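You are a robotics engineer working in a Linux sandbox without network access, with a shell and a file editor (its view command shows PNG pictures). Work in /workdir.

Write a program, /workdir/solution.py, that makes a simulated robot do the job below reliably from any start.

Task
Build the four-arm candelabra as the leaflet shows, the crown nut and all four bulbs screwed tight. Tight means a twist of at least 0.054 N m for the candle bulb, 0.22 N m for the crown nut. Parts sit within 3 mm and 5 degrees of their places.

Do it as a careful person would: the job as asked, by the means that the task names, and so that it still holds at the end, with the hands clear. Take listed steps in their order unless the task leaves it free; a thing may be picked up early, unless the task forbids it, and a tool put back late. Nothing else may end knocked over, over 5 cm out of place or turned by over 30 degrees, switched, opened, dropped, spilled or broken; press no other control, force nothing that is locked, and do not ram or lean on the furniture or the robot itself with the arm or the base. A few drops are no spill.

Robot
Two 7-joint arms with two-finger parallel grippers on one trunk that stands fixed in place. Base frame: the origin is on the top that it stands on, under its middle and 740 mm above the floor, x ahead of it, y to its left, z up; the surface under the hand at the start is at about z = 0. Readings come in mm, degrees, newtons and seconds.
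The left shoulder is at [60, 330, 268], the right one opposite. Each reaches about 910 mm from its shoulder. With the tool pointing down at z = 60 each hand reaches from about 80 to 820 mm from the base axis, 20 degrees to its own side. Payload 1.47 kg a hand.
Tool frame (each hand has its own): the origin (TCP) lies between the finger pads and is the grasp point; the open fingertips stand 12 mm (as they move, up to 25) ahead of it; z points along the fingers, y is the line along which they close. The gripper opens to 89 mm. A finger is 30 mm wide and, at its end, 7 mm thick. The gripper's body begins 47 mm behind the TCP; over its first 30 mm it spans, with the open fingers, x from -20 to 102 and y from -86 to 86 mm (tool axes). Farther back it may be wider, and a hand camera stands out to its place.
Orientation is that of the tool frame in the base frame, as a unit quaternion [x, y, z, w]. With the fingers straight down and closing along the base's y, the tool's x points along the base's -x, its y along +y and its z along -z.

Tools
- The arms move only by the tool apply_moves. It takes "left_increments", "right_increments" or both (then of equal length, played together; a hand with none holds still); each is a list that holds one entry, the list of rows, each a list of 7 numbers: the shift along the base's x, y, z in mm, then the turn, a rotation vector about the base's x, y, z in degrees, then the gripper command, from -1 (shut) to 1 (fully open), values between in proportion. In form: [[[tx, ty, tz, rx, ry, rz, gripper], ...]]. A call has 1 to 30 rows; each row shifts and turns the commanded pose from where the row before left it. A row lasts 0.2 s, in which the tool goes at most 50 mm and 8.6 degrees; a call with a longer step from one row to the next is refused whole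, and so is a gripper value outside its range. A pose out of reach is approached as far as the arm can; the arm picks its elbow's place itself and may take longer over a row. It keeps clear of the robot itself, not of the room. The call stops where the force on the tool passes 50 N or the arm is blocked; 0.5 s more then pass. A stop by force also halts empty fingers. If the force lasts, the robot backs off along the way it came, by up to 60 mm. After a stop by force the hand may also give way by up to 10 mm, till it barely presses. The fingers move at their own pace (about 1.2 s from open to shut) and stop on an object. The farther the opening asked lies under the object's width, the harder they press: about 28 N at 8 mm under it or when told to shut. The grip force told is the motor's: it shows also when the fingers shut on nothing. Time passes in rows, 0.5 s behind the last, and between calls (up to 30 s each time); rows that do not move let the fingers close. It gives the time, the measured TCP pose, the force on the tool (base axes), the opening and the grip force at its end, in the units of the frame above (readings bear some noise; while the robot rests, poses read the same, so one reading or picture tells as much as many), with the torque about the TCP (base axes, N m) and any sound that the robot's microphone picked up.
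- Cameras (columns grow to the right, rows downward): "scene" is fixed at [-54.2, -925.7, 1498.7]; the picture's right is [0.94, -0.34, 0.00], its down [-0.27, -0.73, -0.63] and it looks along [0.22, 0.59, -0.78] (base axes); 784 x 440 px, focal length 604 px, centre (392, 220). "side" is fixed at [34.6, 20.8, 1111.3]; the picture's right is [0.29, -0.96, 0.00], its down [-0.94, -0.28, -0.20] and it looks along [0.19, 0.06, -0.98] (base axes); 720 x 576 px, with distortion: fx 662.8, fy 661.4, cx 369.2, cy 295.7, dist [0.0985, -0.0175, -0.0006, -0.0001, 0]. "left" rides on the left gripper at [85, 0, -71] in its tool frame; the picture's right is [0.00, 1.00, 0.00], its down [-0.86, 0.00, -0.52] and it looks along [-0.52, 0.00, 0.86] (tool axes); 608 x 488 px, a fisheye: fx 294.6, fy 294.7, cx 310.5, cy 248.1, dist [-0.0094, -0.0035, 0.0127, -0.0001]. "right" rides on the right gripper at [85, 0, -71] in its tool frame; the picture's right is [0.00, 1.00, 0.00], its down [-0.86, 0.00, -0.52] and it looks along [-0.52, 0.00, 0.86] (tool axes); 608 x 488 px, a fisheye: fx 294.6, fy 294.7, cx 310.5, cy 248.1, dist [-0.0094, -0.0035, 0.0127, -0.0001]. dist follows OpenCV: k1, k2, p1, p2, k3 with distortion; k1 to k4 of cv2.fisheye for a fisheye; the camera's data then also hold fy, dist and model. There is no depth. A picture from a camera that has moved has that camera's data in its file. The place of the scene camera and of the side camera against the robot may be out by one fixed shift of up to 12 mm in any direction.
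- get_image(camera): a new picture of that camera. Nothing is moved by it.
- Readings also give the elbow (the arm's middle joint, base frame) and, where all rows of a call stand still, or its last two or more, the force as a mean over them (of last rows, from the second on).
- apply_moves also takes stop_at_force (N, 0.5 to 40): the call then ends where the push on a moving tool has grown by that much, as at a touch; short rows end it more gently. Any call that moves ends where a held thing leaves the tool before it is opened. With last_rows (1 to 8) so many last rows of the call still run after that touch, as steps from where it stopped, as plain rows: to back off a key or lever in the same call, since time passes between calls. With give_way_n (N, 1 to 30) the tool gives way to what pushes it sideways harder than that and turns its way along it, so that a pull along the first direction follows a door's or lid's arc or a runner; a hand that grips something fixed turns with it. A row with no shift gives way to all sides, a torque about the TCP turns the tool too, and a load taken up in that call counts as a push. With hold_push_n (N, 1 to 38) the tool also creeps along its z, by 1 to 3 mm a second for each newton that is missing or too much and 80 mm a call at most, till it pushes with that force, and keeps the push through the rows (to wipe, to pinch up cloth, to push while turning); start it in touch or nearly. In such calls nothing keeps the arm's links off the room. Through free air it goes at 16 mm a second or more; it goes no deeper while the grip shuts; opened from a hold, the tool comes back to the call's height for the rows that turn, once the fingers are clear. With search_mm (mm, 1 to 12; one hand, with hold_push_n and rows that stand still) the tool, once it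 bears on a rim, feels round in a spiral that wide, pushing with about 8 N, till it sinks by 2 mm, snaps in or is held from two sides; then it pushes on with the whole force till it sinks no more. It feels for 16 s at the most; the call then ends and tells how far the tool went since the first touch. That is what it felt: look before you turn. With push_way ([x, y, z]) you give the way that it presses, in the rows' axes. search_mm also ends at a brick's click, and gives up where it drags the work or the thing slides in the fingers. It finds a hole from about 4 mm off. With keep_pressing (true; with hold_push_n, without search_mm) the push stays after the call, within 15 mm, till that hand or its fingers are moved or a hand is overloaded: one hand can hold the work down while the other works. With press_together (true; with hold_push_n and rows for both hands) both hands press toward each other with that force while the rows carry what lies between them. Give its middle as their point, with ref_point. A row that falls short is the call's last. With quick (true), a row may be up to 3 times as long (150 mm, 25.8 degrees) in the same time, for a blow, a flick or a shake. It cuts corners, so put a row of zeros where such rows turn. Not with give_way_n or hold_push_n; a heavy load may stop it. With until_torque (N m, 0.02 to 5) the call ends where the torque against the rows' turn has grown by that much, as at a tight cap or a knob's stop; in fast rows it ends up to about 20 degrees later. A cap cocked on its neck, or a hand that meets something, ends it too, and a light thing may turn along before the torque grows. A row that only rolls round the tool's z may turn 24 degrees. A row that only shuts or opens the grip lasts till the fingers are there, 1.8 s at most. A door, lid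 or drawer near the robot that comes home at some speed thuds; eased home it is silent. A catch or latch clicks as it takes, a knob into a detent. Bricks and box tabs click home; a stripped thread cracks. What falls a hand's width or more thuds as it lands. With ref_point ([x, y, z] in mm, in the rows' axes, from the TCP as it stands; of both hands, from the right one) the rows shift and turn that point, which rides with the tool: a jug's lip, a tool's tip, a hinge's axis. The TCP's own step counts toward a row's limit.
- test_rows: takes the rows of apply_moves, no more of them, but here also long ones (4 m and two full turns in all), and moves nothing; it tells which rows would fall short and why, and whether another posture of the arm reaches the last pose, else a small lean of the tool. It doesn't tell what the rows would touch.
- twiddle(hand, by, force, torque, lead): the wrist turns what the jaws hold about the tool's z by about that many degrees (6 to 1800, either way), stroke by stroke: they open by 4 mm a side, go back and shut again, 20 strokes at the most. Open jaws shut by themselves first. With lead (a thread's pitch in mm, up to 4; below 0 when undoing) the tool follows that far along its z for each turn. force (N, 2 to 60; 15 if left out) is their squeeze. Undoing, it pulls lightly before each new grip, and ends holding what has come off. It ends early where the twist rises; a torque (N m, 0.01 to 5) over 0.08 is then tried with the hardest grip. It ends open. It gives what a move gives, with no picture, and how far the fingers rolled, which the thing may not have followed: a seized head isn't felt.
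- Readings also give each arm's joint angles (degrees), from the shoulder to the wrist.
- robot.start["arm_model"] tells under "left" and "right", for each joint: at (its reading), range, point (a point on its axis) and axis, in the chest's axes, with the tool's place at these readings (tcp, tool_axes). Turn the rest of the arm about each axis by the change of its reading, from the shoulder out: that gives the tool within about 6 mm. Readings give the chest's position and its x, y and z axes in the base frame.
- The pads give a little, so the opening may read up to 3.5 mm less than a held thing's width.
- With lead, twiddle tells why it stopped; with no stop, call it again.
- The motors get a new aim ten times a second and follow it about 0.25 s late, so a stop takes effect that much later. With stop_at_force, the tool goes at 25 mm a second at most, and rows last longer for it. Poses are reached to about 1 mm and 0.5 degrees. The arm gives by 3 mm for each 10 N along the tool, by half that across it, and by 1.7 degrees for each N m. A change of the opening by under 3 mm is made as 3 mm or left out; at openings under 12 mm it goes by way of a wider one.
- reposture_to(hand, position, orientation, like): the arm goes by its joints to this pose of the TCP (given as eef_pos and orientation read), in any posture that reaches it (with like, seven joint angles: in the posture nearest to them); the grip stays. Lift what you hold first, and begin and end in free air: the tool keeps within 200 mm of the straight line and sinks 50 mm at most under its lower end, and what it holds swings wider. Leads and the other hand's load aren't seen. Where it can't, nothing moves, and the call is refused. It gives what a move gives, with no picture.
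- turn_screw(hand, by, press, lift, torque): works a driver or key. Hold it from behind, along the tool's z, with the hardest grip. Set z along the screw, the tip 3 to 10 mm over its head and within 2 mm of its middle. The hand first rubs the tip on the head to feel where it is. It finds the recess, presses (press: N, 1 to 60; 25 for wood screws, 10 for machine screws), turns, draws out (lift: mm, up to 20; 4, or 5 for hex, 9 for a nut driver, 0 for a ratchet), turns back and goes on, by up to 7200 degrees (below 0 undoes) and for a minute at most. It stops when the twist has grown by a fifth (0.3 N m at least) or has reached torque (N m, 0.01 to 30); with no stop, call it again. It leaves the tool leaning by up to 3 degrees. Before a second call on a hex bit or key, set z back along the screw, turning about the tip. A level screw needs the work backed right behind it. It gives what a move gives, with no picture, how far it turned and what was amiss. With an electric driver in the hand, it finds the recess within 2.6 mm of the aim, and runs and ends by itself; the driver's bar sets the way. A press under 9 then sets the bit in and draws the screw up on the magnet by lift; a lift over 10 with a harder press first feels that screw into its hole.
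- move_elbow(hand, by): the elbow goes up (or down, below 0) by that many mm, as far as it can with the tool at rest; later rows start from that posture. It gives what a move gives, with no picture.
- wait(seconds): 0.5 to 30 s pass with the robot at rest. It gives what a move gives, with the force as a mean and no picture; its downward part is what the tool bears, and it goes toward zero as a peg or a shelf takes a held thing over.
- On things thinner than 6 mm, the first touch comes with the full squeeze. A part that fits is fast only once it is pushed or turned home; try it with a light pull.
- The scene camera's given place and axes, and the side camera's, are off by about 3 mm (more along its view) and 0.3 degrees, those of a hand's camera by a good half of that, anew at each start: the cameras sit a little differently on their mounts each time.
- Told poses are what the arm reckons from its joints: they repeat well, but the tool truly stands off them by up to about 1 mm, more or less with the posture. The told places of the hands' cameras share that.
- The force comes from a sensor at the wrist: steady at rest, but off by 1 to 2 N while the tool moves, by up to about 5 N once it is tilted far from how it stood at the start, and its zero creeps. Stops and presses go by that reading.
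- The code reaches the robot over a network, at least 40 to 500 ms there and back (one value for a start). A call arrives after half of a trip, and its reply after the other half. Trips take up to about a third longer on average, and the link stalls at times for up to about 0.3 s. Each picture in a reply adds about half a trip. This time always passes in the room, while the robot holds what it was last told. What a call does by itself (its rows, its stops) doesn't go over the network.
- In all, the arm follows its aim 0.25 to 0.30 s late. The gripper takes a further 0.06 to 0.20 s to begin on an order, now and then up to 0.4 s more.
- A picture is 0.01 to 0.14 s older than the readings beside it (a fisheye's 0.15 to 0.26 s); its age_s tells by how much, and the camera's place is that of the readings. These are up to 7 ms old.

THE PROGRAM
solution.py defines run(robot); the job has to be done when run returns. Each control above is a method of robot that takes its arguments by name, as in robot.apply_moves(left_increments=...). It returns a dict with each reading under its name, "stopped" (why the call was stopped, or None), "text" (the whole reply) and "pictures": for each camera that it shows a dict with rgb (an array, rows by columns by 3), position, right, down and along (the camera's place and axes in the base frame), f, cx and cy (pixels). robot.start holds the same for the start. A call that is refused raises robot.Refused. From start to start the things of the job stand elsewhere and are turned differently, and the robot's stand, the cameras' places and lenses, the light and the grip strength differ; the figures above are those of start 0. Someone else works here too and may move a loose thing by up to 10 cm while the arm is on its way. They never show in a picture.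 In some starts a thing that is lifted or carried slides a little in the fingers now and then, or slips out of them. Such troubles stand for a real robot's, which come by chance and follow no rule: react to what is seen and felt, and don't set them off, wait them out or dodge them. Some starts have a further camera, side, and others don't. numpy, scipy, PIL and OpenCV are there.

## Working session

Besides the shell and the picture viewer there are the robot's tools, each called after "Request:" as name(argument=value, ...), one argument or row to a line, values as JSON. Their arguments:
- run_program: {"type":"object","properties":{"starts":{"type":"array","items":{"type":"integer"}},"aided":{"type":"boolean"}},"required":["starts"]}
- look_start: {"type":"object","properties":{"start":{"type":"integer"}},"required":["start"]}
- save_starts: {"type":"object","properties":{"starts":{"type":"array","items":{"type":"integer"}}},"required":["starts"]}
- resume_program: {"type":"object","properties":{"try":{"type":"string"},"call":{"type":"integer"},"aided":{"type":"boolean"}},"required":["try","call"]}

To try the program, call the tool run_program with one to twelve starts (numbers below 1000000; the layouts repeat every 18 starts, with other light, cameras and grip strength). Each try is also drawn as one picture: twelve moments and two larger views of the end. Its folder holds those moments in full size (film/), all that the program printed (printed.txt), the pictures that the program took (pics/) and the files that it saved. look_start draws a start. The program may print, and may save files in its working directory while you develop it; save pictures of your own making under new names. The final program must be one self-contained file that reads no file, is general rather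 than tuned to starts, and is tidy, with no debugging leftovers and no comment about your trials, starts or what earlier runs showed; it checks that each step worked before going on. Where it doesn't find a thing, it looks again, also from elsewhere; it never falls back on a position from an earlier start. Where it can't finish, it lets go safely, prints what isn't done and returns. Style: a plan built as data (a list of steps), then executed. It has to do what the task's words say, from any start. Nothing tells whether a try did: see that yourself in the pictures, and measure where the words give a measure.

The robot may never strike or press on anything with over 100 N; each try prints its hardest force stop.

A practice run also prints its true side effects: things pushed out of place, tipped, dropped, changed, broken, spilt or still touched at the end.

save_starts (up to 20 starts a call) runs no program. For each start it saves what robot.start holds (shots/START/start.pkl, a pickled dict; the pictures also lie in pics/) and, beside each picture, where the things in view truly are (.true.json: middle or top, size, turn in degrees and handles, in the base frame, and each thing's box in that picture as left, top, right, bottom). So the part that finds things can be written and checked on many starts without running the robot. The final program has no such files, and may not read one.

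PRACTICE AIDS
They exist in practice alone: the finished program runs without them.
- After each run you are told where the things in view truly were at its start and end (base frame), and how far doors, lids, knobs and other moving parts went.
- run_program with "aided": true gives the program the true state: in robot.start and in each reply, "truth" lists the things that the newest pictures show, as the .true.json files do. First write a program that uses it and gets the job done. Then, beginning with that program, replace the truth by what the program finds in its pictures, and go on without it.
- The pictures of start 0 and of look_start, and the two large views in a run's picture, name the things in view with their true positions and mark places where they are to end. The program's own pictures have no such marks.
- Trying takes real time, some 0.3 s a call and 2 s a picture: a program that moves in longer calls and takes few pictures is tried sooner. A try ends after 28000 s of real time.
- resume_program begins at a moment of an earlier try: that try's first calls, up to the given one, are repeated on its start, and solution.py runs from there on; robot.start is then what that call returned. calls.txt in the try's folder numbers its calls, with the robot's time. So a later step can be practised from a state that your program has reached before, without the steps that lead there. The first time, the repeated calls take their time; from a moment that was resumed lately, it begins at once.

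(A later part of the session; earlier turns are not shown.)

```bash
cd /workdir && sed -n 1,460p solution.py
```

```text
"""Builds the four-arm candelabra: arms, crown nut, drip cups, sleeves and bulbs.

Lengths are mm and angles degrees. A pose of a hand is (x, y, z, yaw, lean x, lean y):
the tool points down, is leant by the lean vector and then turned about the vertical by yaw.
"""
import contextlib
import copy
import functools
import heapq
import itertools
from collections import namedtuple

import cv2
import numpy as np
from scipy import ndimage
from scipy.spatial import cKDTree
from scipy.spatial.transform import Rotation


# ---------------------------------------------------------------- geometry

UP = np.array([0.0, 0.0, 1.0])
DOWN = np.diag([-1.0, 1.0, -1.0])


def turn(vector):
    return cv2.Rodrigues(np.radians(vector, dtype=float))[0]


def turn_of(matrix):
    return Rotation.from_matrix(matrix).as_rotvec(degrees=True)


def spin(angle):
    return turn([0, 0, angle])


def way(angle):
    angle = np.radians(angle)
    return np.stack([np.cos(angle), np.sin(angle), 0 * angle], -1)


def bearing(v):
    return np.degrees(np.arctan2(v[1], v[0]))


def length(v):
    return np.linalg.norm(v, axis=-1)


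def unit(v):
    return v / (length(v)[..., None] + 1e-12)


def wrap(angle, period=360):
    return (angle + period / 2) % period - period / 2


def tilt(axis):
    return np.degrees(np.arccos(np.clip(axis[2], -1, 1)))


def swing(axis):
    """The shortest turn that takes the vertical to the axis."""
    return tilt(axis) * way(bearing(axis) + 90)


def grid(*axes):
    return np.stack(np.meshgrid(*axes, indexing="ij"), -1)


def spaced(low, high, step):
    """The middles of equal parts of a stretch, about a step apart."""
    count = max(1, round((high - low) / step))
    return low + (np.arange(count) + 0.5) * (high - low) / count


def thinned(points, step):
    """The indices of about one point to each cube of that side."""
    return np.unique(np.round(points / step), axis=0, return_index=True)[1]


def box(x, y, z, step):
    """Points on the faces of a box."""
    points = grid(*[np.linspace(a, b, 2 + int(abs(b - a) / step)) for a, b in (x, y, z)])
    outer = np.ones(points.shape[:3], bool)
    outer[1:-1, 1:-1, 1:-1] = False
    return points[outer]


def pose_of(point, yaw, lean=(0, 0)):
    return np.array([*point, yaw, lean[0], lean[1]], float)


def axes_of(pose):
    return spin(pose[3]) @ turn([pose[4], pose[5], 0]) @ DOWN


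def shifted(pose, shift):
    return pose + np.r_[shift, 0, 0, 0]


def yawed(pose, yaw):
    return np.r_[pose[:3], yaw, pose[4:]]


class Frame:
    """A rigid placement: axes R and origin p."""

    def __init__(self, R, p):
        self.R, self.p = np.array(R, float), np.array(p, float)

    def __call__(self, points):
        return points @ self.R.T + self.p

    def __matmul__(self, other):
        return Frame(self.R @ other.R, self(other.p))

    def inverse(self):
        return Frame(self.R.T, -self.p @ self.R)

    def moved(self, change):
        """Shifted and turned by six numbers in its own axes."""
        return self @ Frame(turn(change[3:]), change[:3])

    @property
    def axis(self):
        return self.R[:, 2]

    @property
    def yaw(self):
        return bearing(self.R[:, 0])


def standing(point, yaw=0):
    return Frame(spin(yaw), point)


def frame_of(pose):
    return Frame(axes_of(pose), pose[:3])


def pose_near(frame, yaw):
    """A tool frame as the pose whose yaw is nearest to the one given."""
    level = frame.R @ DOWN
    lean = swing(level[:, 2])
    own = bearing((turn(-lean) @ level)[:, 0])
    return pose_of(frame.p, yaw + wrap(own - yaw), spin(-own) @ lean)


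def backed(pose, distance):
    """The pose drawn back along the tool."""
    return shifted(pose, -distance * axes_of(pose)[:, 2])


def between(poses, step, degrees):
    """The poses from the first on through the others, no farther apart than the step and the degrees."""
    for a, b in zip(poses, poses[1:]):
        turned = abs(b[3] - a[3]) + length(b[4:] - a[4:])
        yield from np.linspace(a, b, 1 + int(np.ceil(max(length(b[:3] - a[:3]) / step, turned / degrees, 1))))[1:]


def cheapest_first(options, surcharge):
    """Gives (cost, option) pairs in the order of cost plus a surcharge that is worked out only when needed."""
    heap = [(cost, number, False, option) for number, (cost, option) in enumerate(options) if cost < np.inf]
    heapq.heapify(heap)
    while heap:
        cost, number, full, option = heapq.heappop(heap)
        if full:
            yield cost, option
        elif (extra := surcharge(option)) < np.inf:
            heapq.heappush(heap, (cost + extra, number, True, option))


# ---------------------------------------------------------------- shapes

TABLE, GOLD, WOOD, TEAL, CREAM, DARK, WHITE, HIDDEN = 1, 2, 4, 8, 16, 32, 64, 128
GLINT_OR_SHADE = {TEAL: WHITE, WHITE: CREAM | DARK, CREAM: WHITE | WOOD | DARK}
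ORIGIN = standing([0, 0, 0])


class Solid:
    """A closed profile of (radius, height) corners, outside upward, turned about the frame's z.

    With oblong it has four sides, and is that many times as long as wide.
    Each of its edges is a row of four vectors: a point, the tangent and the normals of the two faces.
    """

    def __init__(self, colour, profile, frame=ORIGIN, oblong=0):
        self.colour, self.frame, self.oblong = colour, frame, oblong
        self.corners = np.array(profile, float)
        self.steps = np.roll(self.corners, -1, 0) - self.corners
        sides = 4 if oblong else int(np.clip(2.5 * self.corners[:, 0].max(), 20, 96))
        half, normals, rows = 180 / sides, unit(self.steps[:, ::-1] * [1, -1]), []

        def at(flat, angle):
            return flat[0] * way(angle) + flat[1] * UP

        for corner, step, normal, before in zip(self.corners, self.steps, normals, np.roll(normals, 1, 0)):
            width = corner[0] * np.tan(np.radians(half))
            if corner[0] > 0:
                rows += [[at(corner, 0) + [0, s, 0], way(90), at(before, 0), at(normal, 0)]
                         for s in spaced(-width, width, 2.5)]
            if corner[0] + step[0] / 2 > 0:
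                rows += [[at((corner + s * unit(step)) / [np.cos(np.radians(half)), 1], half), at(unit(step), half),
                          at(normal, 0), at(normal, 2 * half)] for s in spaced(0, length(step), 2.5)]
        edges = np.concatenate([np.array(rows) @ spin(2 * half * k).T for k in range(sides)])
        edges[:, 0, 0] *= oblong or 1
        self.edges = carried(edges, frame)

    def contains(self, points):
        x, y, z = self.frame.inverse()(points).T
        r, inside = np.maximum(abs(x) / self.oblong, abs(y)) if self.oblong else np.hypot(x, y), np.zeros(len(z), bool)
        for (r0, z0), (dr, dz) in zip(self.corners, self.steps):
            if dz:
                inside ^= ((z0 > z) != (z0 + dz > z)) & (r < r0 + (z - z0) * dr / dz)
        return inside


def carried(edges, frame):
    return edges @ frame.R.T + np.outer([1, 0, 0, 0], frame.p)


def tube(colour, radius, path):
    ends = np.array([[x, 0, z] for x, z in path], float)
    pieces = [Solid(colour, [(0, 0), (radius, 0), (radius, length(b - a)), (0, length(b - a))],
                    Frame(turn(swing(unit(b - a))), a)) for a, b in zip(ends, ends[1:])]
    for piece in pieces:
        piece.edges = piece.edges[abs(piece.edges[:, 1] @ piece.frame.axis) > 0.5]
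    return pieces


class Shape:
    """What a kind of thing looks like; skin samples its surface. Furniture has a skin only."""

    def __init__(self, name, solids=(), skin=None, colour=None):
        self.name, self.solids = name, solids
        if solids:
            self.edges = np.concatenate([solid.edges for solid in solids])
            colours = np.concatenate([[solid.colour] * len(solid.edges) for solid in solids])
            self.edge_colours = np.array([colour | GLINT_OR_SHADE.get(colour, 0) for colour in colours])
            few = thinned(self.edges[:, 0], 3.5)
            self.skin, self.colours = self.edges[few, 0], colours[few]
        else:
            self.skin, self.colours = skin, np.full(len(skin), colour)
        self.colour = np.bincount(self.colours).argmax()
        self.middle = (self.skin.min(0) + self.skin.max(0)) / 2
        self.upended = Frame(DOWN, self.middle - DOWN @ self.middle)


class Thing:
    def __init__(self, shape, frame):
        self.shape, self.frame = shape, frame

    @property
    def middle(self):
        return self.frame(self.shape.middle)

    @property
    def skin(self):
        return self.frame(self.shape.skin)


SOCKET_AT, HUB_TOP, HOLDER_AT = 21, 84, 88

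ARM = Shape("arm", [
    Solid(GOLD, [(0, -20.7), (4.7, -20.7), (4.7, 0), (0, 0)], oblong=1),
    Solid(GOLD, [(0, 0), (6.8, 0), (6.8, 13.3), (0, 13.3)], standing([1.2, 0, 0]), oblong=1.15),
    *tube(GOLD, 3.6, [(9, 8.3), (27, 8.7), (41, 2), (51.2, -10.2), (67.8, -16.8), (81.3, -10.7), (88, 0.5), (88, 8)]),
    Solid(GOLD, [(0, 8), (4.5, 8), (13.9, 16.1), (13.9, 20.2), (0, 20.2)], standing([HOLDER_AT, 0, 0])),
    Solid(DARK, [(6.9, 20.2), (8.9, 20.2), (8.9, 62.1), (6.9, 62.1)], standing([HOLDER_AT, 0, 0]))])
STAND = Shape("stand", [
    Solid(GOLD, [(0, 0), (72, 0), (72, 4), (13, 21), (10, 32), (16, 42), (9, 55), (34, 55), (34, HUB_TOP),
                 (7.5, HUB_TOP), (7.5, 96), (4, 96), (4, 110), (0, 110)]),
    *[Solid(GOLD, [(5, 82), (5.1, 82), (5.1, HUB_TOP), (5, HUB_TOP)], standing(SOCKET_AT * way(90 * k)), oblong=1)
      for k in range(4)]])
NUT = Shape("crown nut", [
    Solid(GOLD, [(0, 0), (29, 0), (29, 4), (13.8, 4), (13.8, 23.6), (5.5, 32.3), (2, 46), (0, 46)])])
CUP = Shape("drip cup", [
    Solid(TEAL, [(9.7, 0), (15, 0), (23.9, 4.6), (24.1, 14), (21.4, 14), (20.6, 5.9), (14, 3.8), (9.7, 3.8)])])
SLEEVE = Shape("sleeve", [Solid(CREAM, [(9.5, 0), (12.5, 0), (12.5, 38.2), (9.5, 38.2)])])
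BULB = Shape("bulb", [Solid(WHITE, [(0, 0), (4, 0), (6.4, 3), (6.4, 17), (10.7, 21), (17, 34), (17.9, 44), (17.2, 53),
                                   (12.5, 66), (8.4, 76), (2, 86), (0, 86)])])
ARM_RACK = Shape("arm rack", colour=WOOD, skin=np.vstack([box((-67, 67), (-114, 114), (10, 10), 5),
                                                         box((32, 58), (-114, 114), (10, 36), 5)]))
BULB_RACK = Shape("bulb rack", colour=WOOD, skin=box((-30, 30), (-114, 114), (4, 24), 5))
LEAFLET = Shape("leaflet", colour=WHITE, skin=box((0, 0), (-208, 208), (0, 297), 6) @ turn([0, 27.5, 0]).T + 3 * UP)


# ---------------------------------------------------------------- the gripper

OPEN = 89.0


def fingertip(opening):
    """How far the fingertips stand ahead of the TCP."""
    return np.interp(opening, [0, 17, 44, 66, OPEN], [24.2, 24.8, 23.2, 19, 11.7])


def jaw_boxes(opening):
    """The fingers, their links and the gripper's body, as spans along the tool's x, y and z."""
    inner, tip = opening / 2, fingertip(opening)
    jaw = [((-16, 16), (inner, inner + 7.5), (tip - 42, tip)),
           ((-11, 11), (inner + 4, inner + 14), (tip - 44, tip - 7)),
           ((-16, 16), (inner + 2, inner + 30), (tip - 58, tip - 42)),
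           ((-16, 16), (inner + 8, 56 + opening / 3), (-90, tip - 58)),
           ((-22, 30), (0, 20), (-100, -48)), ((-22, 32), (20, 53), (-100, -48))]
    return jaw + [(x, (-y[1], -y[0]), z) for x, y, z in jaw]


WRIST = np.vstack([box((-58, -30), (-30, 30), (-122, -82), 8), box((30, 112), (-17, 17), (-130, -66), 8),
                   box((-38, 38), (-38, 38), (-185, -100), 12), box((-48, 48), (-48, 48), (-290, -185), 16)])


@functools.lru_cache(None)
def gripper_skin(opening):
    return np.vstack([box(*spans, 4 if spans[2][1] > 0 else 7) for spans in jaw_boxes(opening)] + [WRIST])


# ---------------------------------------------------------------- pictures

CAMERA = Frame([[0, -0.8559, -0.5171], [1, 0, 0], [0, -0.5171, 0.8559]], [85, 0, -70.4])


def colour_labels(rgb):
    """For each pixel, the colours that it may be of, judged against the table's in the same picture."""
    r, g, b = np.log(cv2.GaussianBlur(rgb.astype(np.float32), (0, 0), 0.7) + 2).transpose(2, 0, 1)
    tones = np.stack([r - g, g - b, (r + g + b) / 3])
    table = (tones[0] > 0.3) & (tones[1] < 0.5 * tones[0]) & (tones[2] > 3.6)
    usual = np.median(tones[:, table], 1) if table.mean() > 0.02 else np.array([0.49, 0.12, 4.43])
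    red, yellow, light = tones - usual[:, None, None]
    neutral = (red > -0.78) & (red < -0.24)
    labels = (TABLE * ((red > -0.15) & (yellow < 0.16)) + GOLD * (yellow > 0.52) + TEAL * (red < -0.66)
              + WOOD * ((yellow > 0.2) & (yellow < 0.6) & (red > -0.33))
              + CREAM * (neutral & (yellow > -0.03) & (red + yellow < -0.05) & (light > -0.9))
              + WHITE * (neutral & (yellow < 0.07) & (light > -0.3))
              + DARK * ((light < -1.1) | neutral & (yellow < 0.1) & (light < -0.1)))
    return labels.astype(np.uint8)


def sampled(image, pixels):
    return cv2.remap(image, pixels.astype(np.float32), None, cv2.INTER_LINEAR)


class View:
    """A picture with its camera. A hand's camera comes with its mount's correction and the gripper's opening."""

    def __init__(self, picture, mount=np.zeros(6), opening=None):
        told = np.array([picture["right"], picture["down"], picture["along"]]).T
        self.tool = Frame(Rotation.from_matrix(told).as_matrix(), picture["position"]) @ CAMERA.inverse()
        self.rgb = np.array(picture["rgb"], np.uint8)
        self.focal = np.array([picture["f"], picture.get("fy", picture["f"])])
        self.centre = np.array([picture["cx"], picture["cy"]])
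        self.fisheye, self.dist = picture.get("model") == "fisheye", picture.get("dist", [0])
        self.mount, self.labels = mount, colour_labels(self.rgb)
        if opening is not None:
            rows, columns = np.indices(self.labels.shape)
            self.labels[np.hypot(columns - self.centre[0], rows - self.centre[1]) > 0.49 * len(columns[0])] = HIDDEN
            self.cover_gripper(self.tool, opening)

    @property
    def camera(self):
        return self.tool @ Frame(turn(self.mount[3:]) @ CAMERA.R, CAMERA.p + self.mount[:3])

    def pixels(self, points):
        q = self.camera.inverse()(points)
        r = np.hypot(q[..., 0], q[..., 1]) + 1e-9
        angle = np.minimum(np.arctan2(r, q[..., 2]), 1.4)
        out = angle * np.polyval([*self.dist[::-1], 1], angle ** 2) if self.fisheye else np.tan(angle)
        return q[..., :2] * (out / r)[..., None] * self.focal + self.centre

    def cover(self, points):
        """Marks what lies behind a convex body as hidden."""
        hull = cv2.convexHull(np.round(self.pixels(points)).astype(np.int32))
        cv2.fillConvexPoly(self.labels, hull, HIDDEN)
        cv2.polylines(self.labels, [hull], True, HIDDEN, 3)

    def cover_gripper(self, tool, opening):
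        for spans in jaw_boxes(opening):
            self.cover(tool(box(*spans, 12)))

    def without(self, things):
        """A copy in which the pixels that these things account for are of no colour."""
        view = copy.copy(self)
        view.labels = self.labels.copy()
        for thing in things:
            pixels = self.pixels(thing.skin)
            x, y = np.round(pixels[self.labels_at(pixels) != HIDDEN]).astype(int).T
            mask = np.zeros_like(self.labels)
            mask[y, x] = HIDDEN - 1 if thing.shape is LEAFLET else np.bitwise_or.reduce(thing.shape.colours)
            size = 3 + 2 * int(4 * self.focal[0] / length(thing.middle - self.camera.p))
            view.labels[cv2.dilate(mask, np.ones((size, size))) & self.labels > 0] = 0
        return view

    def labels_at(self, pixels):
        rows, columns = self.labels.shape
        x, y = np.moveaxis(np.round(pixels).astype(int), -1, 0)
        within = (x > 0) & (x < columns - 1) & (y > 0) & (y < rows - 1)
        return np.where(within, self.labels[y * within, x * within], HIDDEN)


# ---------------------------------------------------------------- finding and measuring

def outline(view, things):
    """The edges of the things that the view shows, their colours, and which of them are contours."""
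    edges = np.concatenate([carried(thing.shape.edges, thing.frame) for thing in things])
    colours = np.concatenate([thing.shape.edge_colours for thing in things])
    sight = unit(view.camera.p - edges[:, 0])
    facing = np.einsum("nfc,nc->nf", edges[:, 2:], sight) > 0
    contour = facing[:, 0] != facing[:, 1]
    crease = facing.all(1) & (np.sum(edges[:, 2] * edges[:, 3], 1) < 0.72)
    shown = np.flatnonzero(contour | crease)
    shown = shown[view.labels_at(view.pixels(edges[shown, 0])) != HIDDEN]
    starts = edges[shown, 0] + 0.4 * (edges[shown, 2] + edges[shown, 3])
    rays = starts[:, None] + sight[shown, None] * np.geomspace(1.5, 110, 36)[:, None]
    blocked = np.zeros(rays.shape[:2], bool)
    for thing in things:
        points = thing.frame.inverse()(rays)
        near = ((points > thing.shape.skin.min(0) - 1) & (points < thing.shape.skin.max(0) + 1)).all(2)
        for solid in thing.shape.solids:
            blocked[near] |= solid.contains(points[near])
    shown = shown[~blocked.any(1)]
    return edges[shown], colours[shown], contour[shown]


def sightings(view, edges, colours, contour, reach):
    """Seeks each edge across itself, within reach pixels: where it is, its normal and a weight."""
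    at = view.pixels(edges[:, 0])
    along = unit(view.pixels(edges[:, 0] + 0.1 * edges[:, 1]) - at)
    normal = along[:, ::-1] * [1, -1]
    outward = view.pixels(edges[:, 0] + 0.1 * (edges[:, 2] + edges[:, 3])) - at
    normal *= np.where(np.sum(normal * outward, 1, keepdims=True) < 0, -1, 1)
    steps = np.arange(-reach - 2.5, reach + 2.6, 0.5)
    across = at[:, None] + normal[:, None] * steps[:, None]
    image = view.rgb.astype(np.float32)
    profile = sum(sampled(image, across + k * along[:, None]) for k in (-1, 0, 1)) / 3
    fall = length(profile[:, 2:-6] + profile[:, 3:-5] - profile[:, 5:-3] - profile[:, 6:-2]) / 3
    labels = view.labels_at(across)
    own = labels & colours[:, None] > 0
    inner, outer = own[:, :-8] | own[:, 2:-6], own[:, 8:]
    trust = np.where(contour[:, None], inner * (1 - 0.6 * outer), 0.4 * (inner | outer))
    trust = (trust * (labels[:, :-8] != HIDDEN) * (labels[:, 8:] != HIDDEN))[:, 1:-1]
    before, peak, after, steps = fall[:, :-2], fall[:, 1:-1], fall[:, 2:], steps[5:-5]
    score = np.sqrt(peak) * (peak >= before) * (peak >= after) * (peak > 7) * trust * (1 - 0.5 * (steps / reach) ** 2)
    best = np.arange(len(at)), score.argmax(1)
    shift = steps[best[1]] + 0.25 * (after - before)[best] / np.maximum((2 * peak - before - after)[best], 1e-3)
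    weight = (score[best] > 0) * np.minimum(1, peak[best] / 25) * np.maximum(trust[best], 0.6)
    return at + normal * np.clip(shift, -reach - 1, reach + 1)[:, None], normal, weight


def solve(errors, weights, x, spread, scale):
    """Robust least squares, with x held toward zero by its spread."""
    free = np.flatnonzero(spread)
    for _ in range(3):
        error = errors(x)
        slopes = np.stack([(errors(x + step) - error) / 0.01 for step in 0.01 * np.eye(len(x))[free]], 1)
        pull = slopes.T * weights / (1 + (error / scale) ** 2) / (3 * scale) ** 2
        hold = 1 / np.square(spread[free])
        x = x.copy()
        x[free] -= np.linalg.solve(pull @ slopes + np.diag(hold), pull @ error + x[free] * hold)
```

```bash
cd /workdir && sed -n 461,900p solution.py
```

```text
    return x


def fit(views, things, pivot, spread, reaches=(6, 4, 2, 2), within=np.inf):
    """Moves the things as one body till their edges fall on those in the views.

    spread tells how far they may shift along and turn about the pivot's axes; only edges within
    that distance of the pivot count.
    Gives the motion and the share of the contour that was found.
    """
    def motion(x):
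        return pivot.moved(x) @ pivot.inverse()

    def errors(x):
        move = motion(x)
        return np.concatenate([np.sum((view.pixels(move(points)) - at) * normal, 1)
                               for view, points, at, normal, _, _ in seen])

    x = np.zeros(6)
    for reach in reaches:
        seen = []
        for view in views:
            edges, colours, contour = outline(view, [Thing(t.shape, motion(x) @ t.frame) for t in things])
            near = length(edges[:, 0] - pivot.p) < within
            if near.any():
                seen.append((view, motion(x).inverse()(edges[near, 0]),
                             *sightings(view, edges[near], colours[near], contour[near], reach), contour[near]))
        if not seen:
            return ORIGIN, 0
        weights, contour = (np.concatenate([entry[k] for entry in seen]) for k in (4, 5))
        x = solve(errors, weights, x, np.array(spread, float), max(0.45, reach / 4))
    return motion(x), np.sum(contour & (weights > 0) & (abs(errors(x)) < 1.3)) / (contour.sum() + 8)


def fit_slid(view, thing, pads, angles, spread, sideways=(0,)):
    """Fits a part that may have slid and swung between the pads: its frame and the share found."""
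    fits = []
    for angle, across, along in itertools.product(angles, sideways, (0, 7)):
        frame = pads.moved([across, 0, along, 0, angle, 0]) @ pads.inverse() @ thing.frame
        motion, found = fit([view], [Thing(thing.shape, frame)], pads, spread, (10, 6, 4, 2, 2))
        fits.append((motion @ frame, found - (abs(angle) + abs(across) + along) / 1000))
    return max(fits, key=lambda entry: entry[1])


def probes(shape, rest):
    """Points on a shape that rests so, with their colours, and points beside it; all from its middle."""
    random = np.random.default_rng(0)
    skin = rest(shape.skin) - rest(shape.middle) * [1, 1, 0]
    margin = 6 if shape.solids else 12
    chosen, aside = random.choice(len(skin), 20000), margin * way(random.uniform(0, 360, 20000))
    rim = np.flatnonzero(cKDTree(skin[:, :2]).query((skin[chosen] + aside)[:, :2])[0] > 0.85 * margin)[:32]
    anywhere = chosen[:16 if shape.solids else 0]
    return (np.vstack([skin[anywhere], skin[chosen[rim]] - 0.45 * aside[rim]]),
            shape.colours[np.r_[anywhere, chosen[rim]]], skin[chosen[rim]] + aside[rim])


def share(views, points, colours, unseen=0.4):
    """For each point, the share of the views that show it in that colour."""
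    hits = seen = 0
    for view in views:
        labels = view.labels_at(view.pixels(points))
        hits, seen = hits + (labels & colours > 0), seen + (labels != HIDDEN)
    return np.where(seen, hits / np.maximum(seen, 1), unseen)


def guesses(views, shape, rest, spots, allowed, count):
    """The likeliest frames of a shape that rests so on one of the spots, a grid of table points."""
    inside, colours, beside = probes(shape, rest)
    there = share(views, spots + np.median(inside[:, 2]) * UP, shape.colour) > 0.4
    spots = spots[ndimage.binary_dilation(there, iterations=4) & allowed]
    round_one = shape in (NUT, CUP, SLEEVE, BULB, STAND) and abs(rest.axis[2]) > 0.99
    step = 360 if round_one else np.clip(300 / length(inside[:, :2]).max(), 3, 15)
    found = []
    for yaw in np.arange(0, 360, step):
        on, off = inside @ spin(yaw).T, beside @ spin(yaw).T
        likely = spots[share(views, spots[:, None] + on[:6], colours[:6]).mean(1) > 0.45]
        scores = (share(views, likely[:, None] + on, colours).mean(1)
                  - (share(views, likely[:, None] + off, shape.colour) ** 2).mean(1))
        found += [(scores[k], likely[k], yaw) for k in np.flatnonzero(scores > 0.2)]
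    best = []
    for _, spot, yaw in sorted(found, key=lambda entry: -entry[0]):
        if len(best) < count and all(length(spot - other) > 22 for other, _ in best):
            best.append((spot, standing(spot, yaw) @ standing(-rest(shape.middle) * [1, 1, 0]) @ rest))
    return [frame for _, frame in best]


def attitudes(views, shape, point, count):
    """The likeliest frames of a shape that lies in any way about the point, bred from random ones."""
    random, corner = np.random.default_rng(0), point - 105
    cube = corner + grid(*[np.arange(0, 210, 3.0)] * 3)
    volumes = {colour: ndimage.gaussian_filter(share(views, cube, colour, 0) ** 2 * (cube[..., 2] > -1), 0.8)
               for colour in set(shape.colours)}
    chosen, centre = random.choice(len(shape.skin), 120), shape.skin[shape.colours == shape.colour].mean(0)

    def scores(turns, places):
        points = 0.95 * (shape.skin[chosen] - centre) @ turns.as_matrix().transpose(0, 2, 1) + places[:, None]
        return sum(ndimage.map_coordinates(volume, (points[:, shape.colours[chosen] == colour] - corner).T / 3,
                                           order=1).sum(0) for colour, volume in volumes.items())

    turns, places = Rotation.random(400, random), point + random.normal(0, 5, (400, 3))
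    best = scores(turns, places)
    for size in np.geomspace(6, 0.6, 70):
        new_turns = Rotation.from_rotvec(random.normal(0, 3 * size, places.shape), degrees=True) * turns
        new_places = places + random.normal(0, size, places.shape)
        new = scores(new_turns, new_places)
        turns[new > best], places[new > best] = new_turns[new > best], new_places[new > best]
        best = np.maximum(best, new)
    frames, marks = [], []
    for k in np.argsort(-best):
        frame = Frame(turns[k].as_matrix(), places[k]) @ standing(-centre)
        mark = np.r_[frame.p, 40 * frame.axis, frame(shape.middle)]
        if len(frames) < count and all(length(mark - other) > 14 for other in marks):
            frames.append(frame)
            marks.append(mark)
    return frames


def finger_edges():
    """The sharp edges of the open fingers that a hand's own camera sees."""
    lines = [([16.5, 51.1, -3.9], [16.5, 51.1, 7.1], [0, 1, 0]), ([16.5, 47.1, 9.1], [16.5, 49.8, 9.1], [0, 0, 1]),
             ([-10, 44.4, 10.5], [10, 44.4, 10.5], [0, 0, 1]), ([-14.1, 44.4, -19.5], [-14.1, 44.4, 5.5], [0, -1, 0])]
    edges = np.array([[point, unit(np.subtract(b, a)), outward, outward]
                      for a, b, outward in lines for point in np.linspace(a, b, 10)])
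    return np.concatenate([edges, edges * [1, -1, 1]])


def calibrate(views, mount, stand):
    """Corrects a camera's mount, and the stand's frame, by the fingers and the stand in that camera's views."""
    bare = [copy.copy(view) for view in views]
    for view in bare:
        view.labels = colour_labels(view.rgb)
    fingers = finger_edges()

    def errors(x):
        mount[:] = x[:6]
        return np.concatenate([np.sum((view.pixels((holder or stand.moved(x[6:]))(points)) - at) * normal, 1)
                               for view, holder, points, at, normal, _ in seen])

    x = np.zeros(12)
    for reach in (10, 10, 6, 3, 2, 2):
        seen, frame = [], stand.moved(x[6:])
        for view, own in zip(views, bare):
            edges, colours, contour = outline(view, [Thing(STAND, frame)])
            seen.append((view, None, frame.inverse()(edges[:, 0]), *sightings(view, edges, colours, contour, reach)))
            seen.append((view, view.tool, fingers[:, 0], *sightings(
                own, carried(fingers, view.tool), np.full(len(fingers), DARK), np.ones(len(fingers), bool), reach)))
        weights = np.concatenate([entry[-1] for entry in seen])
        x = solve(errors, weights, x, np.array([2, 2, 2, 0.3, 0.3, 0.3, 5, 5, 1, 0, 0, 5]), max(0.45, reach / 4))
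        found = np.mean((weights > 0) & (abs(errors(x)) < 1.3))
    return stand.moved(x[6:]), found


def socket_yaw(views, stand):
    """The turn of the stand, within a quarter turn about its present one, at which its sockets look darkest."""
    yaws, light = stand.yaw + np.arange(-45, 45), 0
    for view in views:
        hub = stand.moved([0, 0, HUB_TOP, 0, 0, 0])
        hub = fit([view], [Thing(STAND, stand)], hub, [4, 4, 0, 0, 0, 0], (10, 6, 3))[0] @ hub
        points = hub.p + (SOCKET_AT * way(yaws[:, None] + [0, 90, 180, 270]))[:, :, None] + 2.5 * way(np.arange(6) * 60)
        pixels = view.pixels(points.reshape(len(yaws), -1, 3))
        if (view.labels_at(pixels) != HIDDEN).all():
            light = light + np.log(sampled(view.rgb[..., 1], pixels) + 5.0).mean(1)
    return yaws[np.argmin(ndimage.uniform_filter1d(light + 0.0 * yaws, 15, mode="wrap"))]


# ---------------------------------------------------------------- hands

STILL = np.zeros(6)
WRIST_BACK, WRIST_ASIDE, ARM_LENGTH = 247, 76, 630
MID_WIND = 180
GIVE = np.array([0.15, 0.15, 0.3])
PADS = standing([0, 0, 12])


class Failed(Exception):
    """A try at a step did not work."""


class Held(Thing):
    """A part in the tool's frame.

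    It is doubted once the hand's own camera finds less of its contour than is due, or a swing that it sees badly.
    """

    def __init__(self, shape, frame, grip):
        super().__init__(shape, frame)
        self.grip, self.width, self.doubted, self.due, self.home = grip, grip.width, False, 0.4, None


class Hand:
    """One arm with its gripper and camera.

    aim is the pose last commanded, trail holds the poses of its last way over the table, and refuge is the pose in
    free air from which it went in among the things.
    """

    def __init__(self, robot, side):
        self.robot, self.side = robot, side
        self.sign = 1 if side == "left" else -1
        self.shoulder = np.array(robot.start["chest position"]) + [60, 330 * self.sign, 0]
        self.mount, self.offsets = np.zeros(6), []
        self.held, self.trail, self.refuge, self.parked = None, [], None, False
        self.call("wait", seconds=0.5)
        self.aim, self.opening = self.measured(), min(OPEN, self.width)

    def call(self, control, **arguments):
        try:
            self.reply = getattr(self.robot, control)(**arguments)
        except self.robot.Refused as refusal:
            raise Failed(f"the {self.side} arm refused: {refusal}")

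    def read(self, name):
        return np.array(self.reply[f"{self.side}_{name}"], float)

    @property
    def width(self):
        return float(self.read("width"))

    @property
    def body(self):
        """Points on the gripper and on what it holds, in the tool's frame."""
        return np.vstack([gripper_skin(round(self.width))] + ([self.held.skin] if self.held else []))

    def heading(self, point):
        return bearing(point[:3] - self.shoulder)

    def wind(self, pose):
        """How far the last joint is wound up in the pose: from about 0 to 360 degrees."""
        return self.sign * (pose[3] - self.heading(pose))

    def unwound(self, pose):
        """How much of a full clockwise stroke of the last joint the pose has used up."""
        return abs(self.wind(pose) - MID_WIND - 135 * self.sign)

    def posed(self, point, wind, lean=0):
        return pose_of(point, self.heading(point) + self.sign * wind, (0, lean))

    def pose_for(self, frame, wind=MID_WIND):
        return pose_near(frame, self.heading(frame.p) + self.sign * wind)

    def around(self, radius, heading, z):
        """A point by its distance from the arm's column and its angle toward the arm's own side."""
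        return self.shoulder * [1, 1, 0] + radius * way(self.sign * heading) + z * UP

    def measured(self):
        frame = Frame(Rotation.from_quat(self.read("orientation")).as_matrix(), self.read("eef_pos"))
        return self.pose_for(frame, self.read("joint angles")[6] + MID_WIND)

    def wrist(self, pose):
        """Where the end of the forearm is in the pose."""
        frame = frame_of(pose)
        return frame(WRIST_ASIDE * unit(frame.inverse()(self.shoulder) * [1, 1, 0]) - WRIST_BACK * UP)

    def stretch(self, pose):
        return length(self.wrist(pose) - self.shoulder)

    def strain(self, pose):
        """A cost for poses near the arm's limits or near the other arm's column; endless beyond them."""
        wrist, far = backed(pose, WRIST_BACK), self.stretch(pose)
        near = length(wrist[:2] - self.shoulder[:2])
        rival = min(length(point[:2] - self.shoulder[:2] * [1, -1]) for point in (pose, wrist))
        if near < np.interp(wrist[2], [300, 400], [200, 155]) or far > ARM_LENGTH or rival < 185:
            return np.inf
        return ((max(0, 240 - near) + max(0, far - 590) + max(0, 290 - rival) + 5 * max(0, 220 - rival)) / 20
                + max(0, abs(self.wind(pose) - MID_WIND) - 145) / 7)

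    def way_over(self, start, goal, z):
        """Poses on an arc round the column from above the start to above the goal, at that height and in reach."""
        ends = np.array([[length((pose[:3] - self.shoulder)[:2]), self.heading(pose), self.wind(pose), *pose[4:]]
                         for pose in (start, goal)])
        count = 2 + int(max(abs(ends[1] - ends[0]) / [130, 17, 60, 17, 17]))
        for radius, heading, wind, *lean in np.linspace(*ends, count):
            pose = pose_of(self.around(radius, self.sign * heading, z), heading + self.sign * wind, lean)
            nearest = min(radius, (backed(pose, WRIST_BACK)[:3] - self.shoulder) @ way(heading))
            yield shifted(pose, way(heading) * (max(0, 235 - nearest) - 1.2 * max(0, self.stretch(pose) - 615)))

    def rows(self, goals, step, degrees):
        """Rows from the aim through the goals, rounded as the robot rounds them."""
        rows, at = [], frame_of(self.aim)
        for pose in between([self.aim, *goals], step, degrees):
            row = np.round(np.r_[pose[:3] - at.p, turn_of(axes_of(pose) @ at.R.T)], 1)
            at = Frame(turn(row[3:]) @ at.R, at.p + row[:3])
            rows.append(row)
        return rows

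    def increments(self, rows):
        return {f"{self.side}_increments": [[[*map(float, row), 2 * self.opening / OPEN - 1] for row in rows]]}

    def shortfall(self, goals):
        """Why the arm could not go through the goals; empty if it can."""
        try:
            text = self.robot.test_rows(**self.increments(self.rows(goals, 400, 90)))["text"]
        except self.robot.Refused as refusal:
            return str(refusal)
        return text if "fall short" in text else ""

    def hop(self, goal):
        """Moves a short way by the joints, so that the elbow ends straight up; under rows it drifts round."""
        like = [-self.sign * self.heading(backed(goal, WRIST_BACK)), -15, 0, 130, 0, 70,
                float(np.clip(self.wind(goal) - MID_WIND, -165, 165))]
        try:
            self.call("reposture_to", hand=self.side, position=goal[:3].tolist(), like=like,
                      orientation=Rotation.from_matrix(axes_of(goal)).as_quat().tolist())
        except Failed:
            return self.move(goal)
        return self.arrived(goal)

    def move(self, *goals, step=40, degrees=8, rest=0, **options):
        """Moves through the goals and tells whether it arrived."""
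        rows = self.rows(goals, step, degrees) + [STILL] * rest
        for first in range(0, len(rows), 30):
            self.call("apply_moves", **self.increments(rows[first:first + 30]), **options)
            if self.reply["stopped"]:
                break
        return self.arrived(goals[-1], "hold_push_n" in options)

    def arrived(self, goal, pressed=False):
        """Takes stock after a move: where the hand is, and whether it still holds its part."""
        now, self.parked = self.measured(), False
        arrived = not self.reply["stopped"] and length(now[:3] - goal[:3]) < 6 and length(now[3:] - goal[3:]) < 3
        if arrived and not pressed:
            self.aim = goal + 0.3 * (now - goal)
        else:
            self.aim = shifted(now, -GIVE * self.read("wrist_force"))
        if self.held and (abs(self.width - self.held.width) > 3 or "left the tool" in str(self.reply["stopped"])):
            self.grip(0)
            self.held.width = self.width
            if self.width < 3:
                name, self.held = self.held.shape.name, None
                raise Failed(f"the {name} slipped out of the fingers")
        return arrived

    def go(self, *goals, **options):
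        if not self.move(*goals, **options):
            raise Failed(f"the {self.side} hand was held up")

    def grip(self, opening):
        self.opening = min(opening, OPEN)
        self.call("apply_moves", **self.increments([STILL]))

    def work(self, control, **arguments):
        """Runs one of the robot's own routines and takes over from where that leaves the hand."""
        self.call(control, hand=self.side, **arguments)
        self.aim = self.measured()
        self.opening = self.opening if self.held else min(OPEN, self.width)

    def carries(self):
        """Where the held thing is."""
        return frame_of(self.measured()) @ self.held.frame

    def view(self):
        picture = self.robot.get_image(camera=self.side)["pictures"][self.side]
        view = View(picture, self.mount, self.width)
        self.offsets.append(view.tool.p - self.read("eef_pos"))
        view.tool.p -= np.median(self.offsets, axis=0)
        return view

    def look(self):
        """A view of what lies beyond the hand; a held part is gauged in it and then blotted out."""
        view = self.view()
        if self.held:
            self.gauge(view)
            for solid in self.held.shape.solids:
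                view.cover((view.tool @ self.held.frame)(solid.edges[::5, 0]))
        return view

    def gauge(self, view):
        """Follows by the hand's own camera how the held part lies between the fingers."""
        held, pads = self.held, view.tool @ PADS
        thing = Thing(held.shape, view.tool @ held.frame)
        motion, kept = fit([view], [thing], pads, [1.5, 0.4, 0, 0.6, 0, 0], (4, 3, 2))
        frame, found = motion @ thing.frame, kept
        if kept < 0.68:
            slid, found = fit_slid(view, thing, pads, (0, -8, 8, -18, 18, -30, 30), [2, 0.4, 3, 0.6, 5, 0])
            if found > kept + 0.1 or length(motion(pads.p) - pads.p) > 1.6:
                frame, swung = slid, length(slid.axis - thing.frame.axis) > 0.07
                held.doubted |= held.shape is ARM or swung and held.shape in (SLEEVE, BULB)
        held.doubted |= found < held.due
        if found >= 0.4:
            held.frame = view.tool.inverse() @ frame

    def remeasure(self, aside):
        """Measures how the held part has slid or swung, from a view of its side and then from the own camera.

        One that hangs by the very fingertips bears no push any more and can only be laid aside.
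        """
        held, own = self.held, self.view()
        aside.cover_gripper(own.tool, self.width)
        thing, pads = Thing(held.shape, own.tool @ held.frame), own.tool @ PADS
        frame, found = fit_slid(aside, thing, pads, range(-60, 61, 12), [6, 0, 6, 0, 10, 0], (-18, -9, 0, 9, 18))
        if found < 0.4:
            raise Failed(f"the {held.shape.name} was not made out between the fingers")
        motion, found = fit([own], [Thing(held.shape, frame)], pads, [1.5, 0.5, 1, 0.6, 0.5, 0.3], (5, 3, 2, 2))
        held.frame, held.doubted, held.due = own.tool.inverse() @ motion @ frame, False, min(0.4, found / 2)
        if held.frame(np.array(held.grip.point))[2] > fingertip(self.width) + 3:
            held.grip, held.home = held.grip._replace(push=0), None


# ---------------------------------------------------------------- the table and what is on it

# A grip: the point of the part that the pads bear on, the part's width there, the least height of the fingers
# on it, the tool's yaws against it, the push (N) that seats a part held so, and the fingers' play going in.
SPARE = 20
Grip = namedtuple("Grip", "point width floor yaws push spare", defaults=(0, (0,), 4, SPARE))
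# entry, enough and thread are a part's heights over its seat: at the rim, once it is in, and where its thread takes.
Handling = namedtuple("Handling", "count grips seat entry enough thread pitch twist", defaults=(0, 0, 0))
HANDLING = {
    ARM: Handling(4, [Grip((8.7, 0, 11.3), 14, 1.3, push=7), Grip((HOLDER_AT, 0, 48), 18, 23, (90, 270))],
                  (SOCKET_AT, 0, HUB_TOP), 21, 5),
    NUT: Handling(1, [Grip((0, 0, 16.5), 28, 6.5)], (0, 0, 97), 13, 10.8, 9.3, 1.25, 0.32),
    CUP: Handling(4, [Grip((0, 0, 9), 48, 3)], (SOCKET_AT + HOLDER_AT, 0, 104), 42, 20),
    SLEEVE: Handling(4, [Grip((0, 0, 28), 25, 13)], (SOCKET_AT + HOLDER_AT, 0, 108), 38, 25),
    BULB: Handling(4, [Grip((0, 0, 44), 35, 20)], (SOCKET_AT + HOLDER_AT, 0, 130), 16, 13.8, 7.3, 2.8, 0.07)}


RESTS = {ARM: Frame(turn([0, 2, 0]), 36 * UP), NUT: ORIGIN, CUP: ORIGIN, SLEEVE: ORIGIN, BULB: standing(8 * UP)}
ROBOT = np.vstack([[x, y, z] + radius * way(np.arange(0, 360, 8)) for x, y, radius, low, high in [
    (60, 330, 62, 0, 330), (60, -330, 62, 0, 330), (0, 0, 52, 0, 76), (0, 0, 80, 76, 112), (-20, 0, 35, 112, 500)]
    for z in range(low, high, 8)])
SURE, LIKELY = 0.48, 0.35


def spins(shape):
    """The turns about its own axis that leave a part looking the same."""
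    return [0] if shape is ARM else range(0, 360, 15)


def likenesses(thing):
    """The frames that fit a part equally well; for a round part that is not upright, those whose y is level."""
    level = bearing(thing.frame.R[2])
    yaws = spins(thing.shape) if thing.shape is ARM or abs(thing.frame.axis[2]) > 0.98 else (level, level + 180)
    ends = [ORIGIN, SLEEVE.upended] if thing.shape is SLEEVE else [ORIGIN]
    return [thing.frame @ standing([0, 0, 0], yaw) @ end for yaw in yaws for end in ends]


class Cell:
    """What is known of the table and the things on it.

    fitted tells how high each part stands over its seat; doubts are places where a part was not as it had seemed.
    """
```

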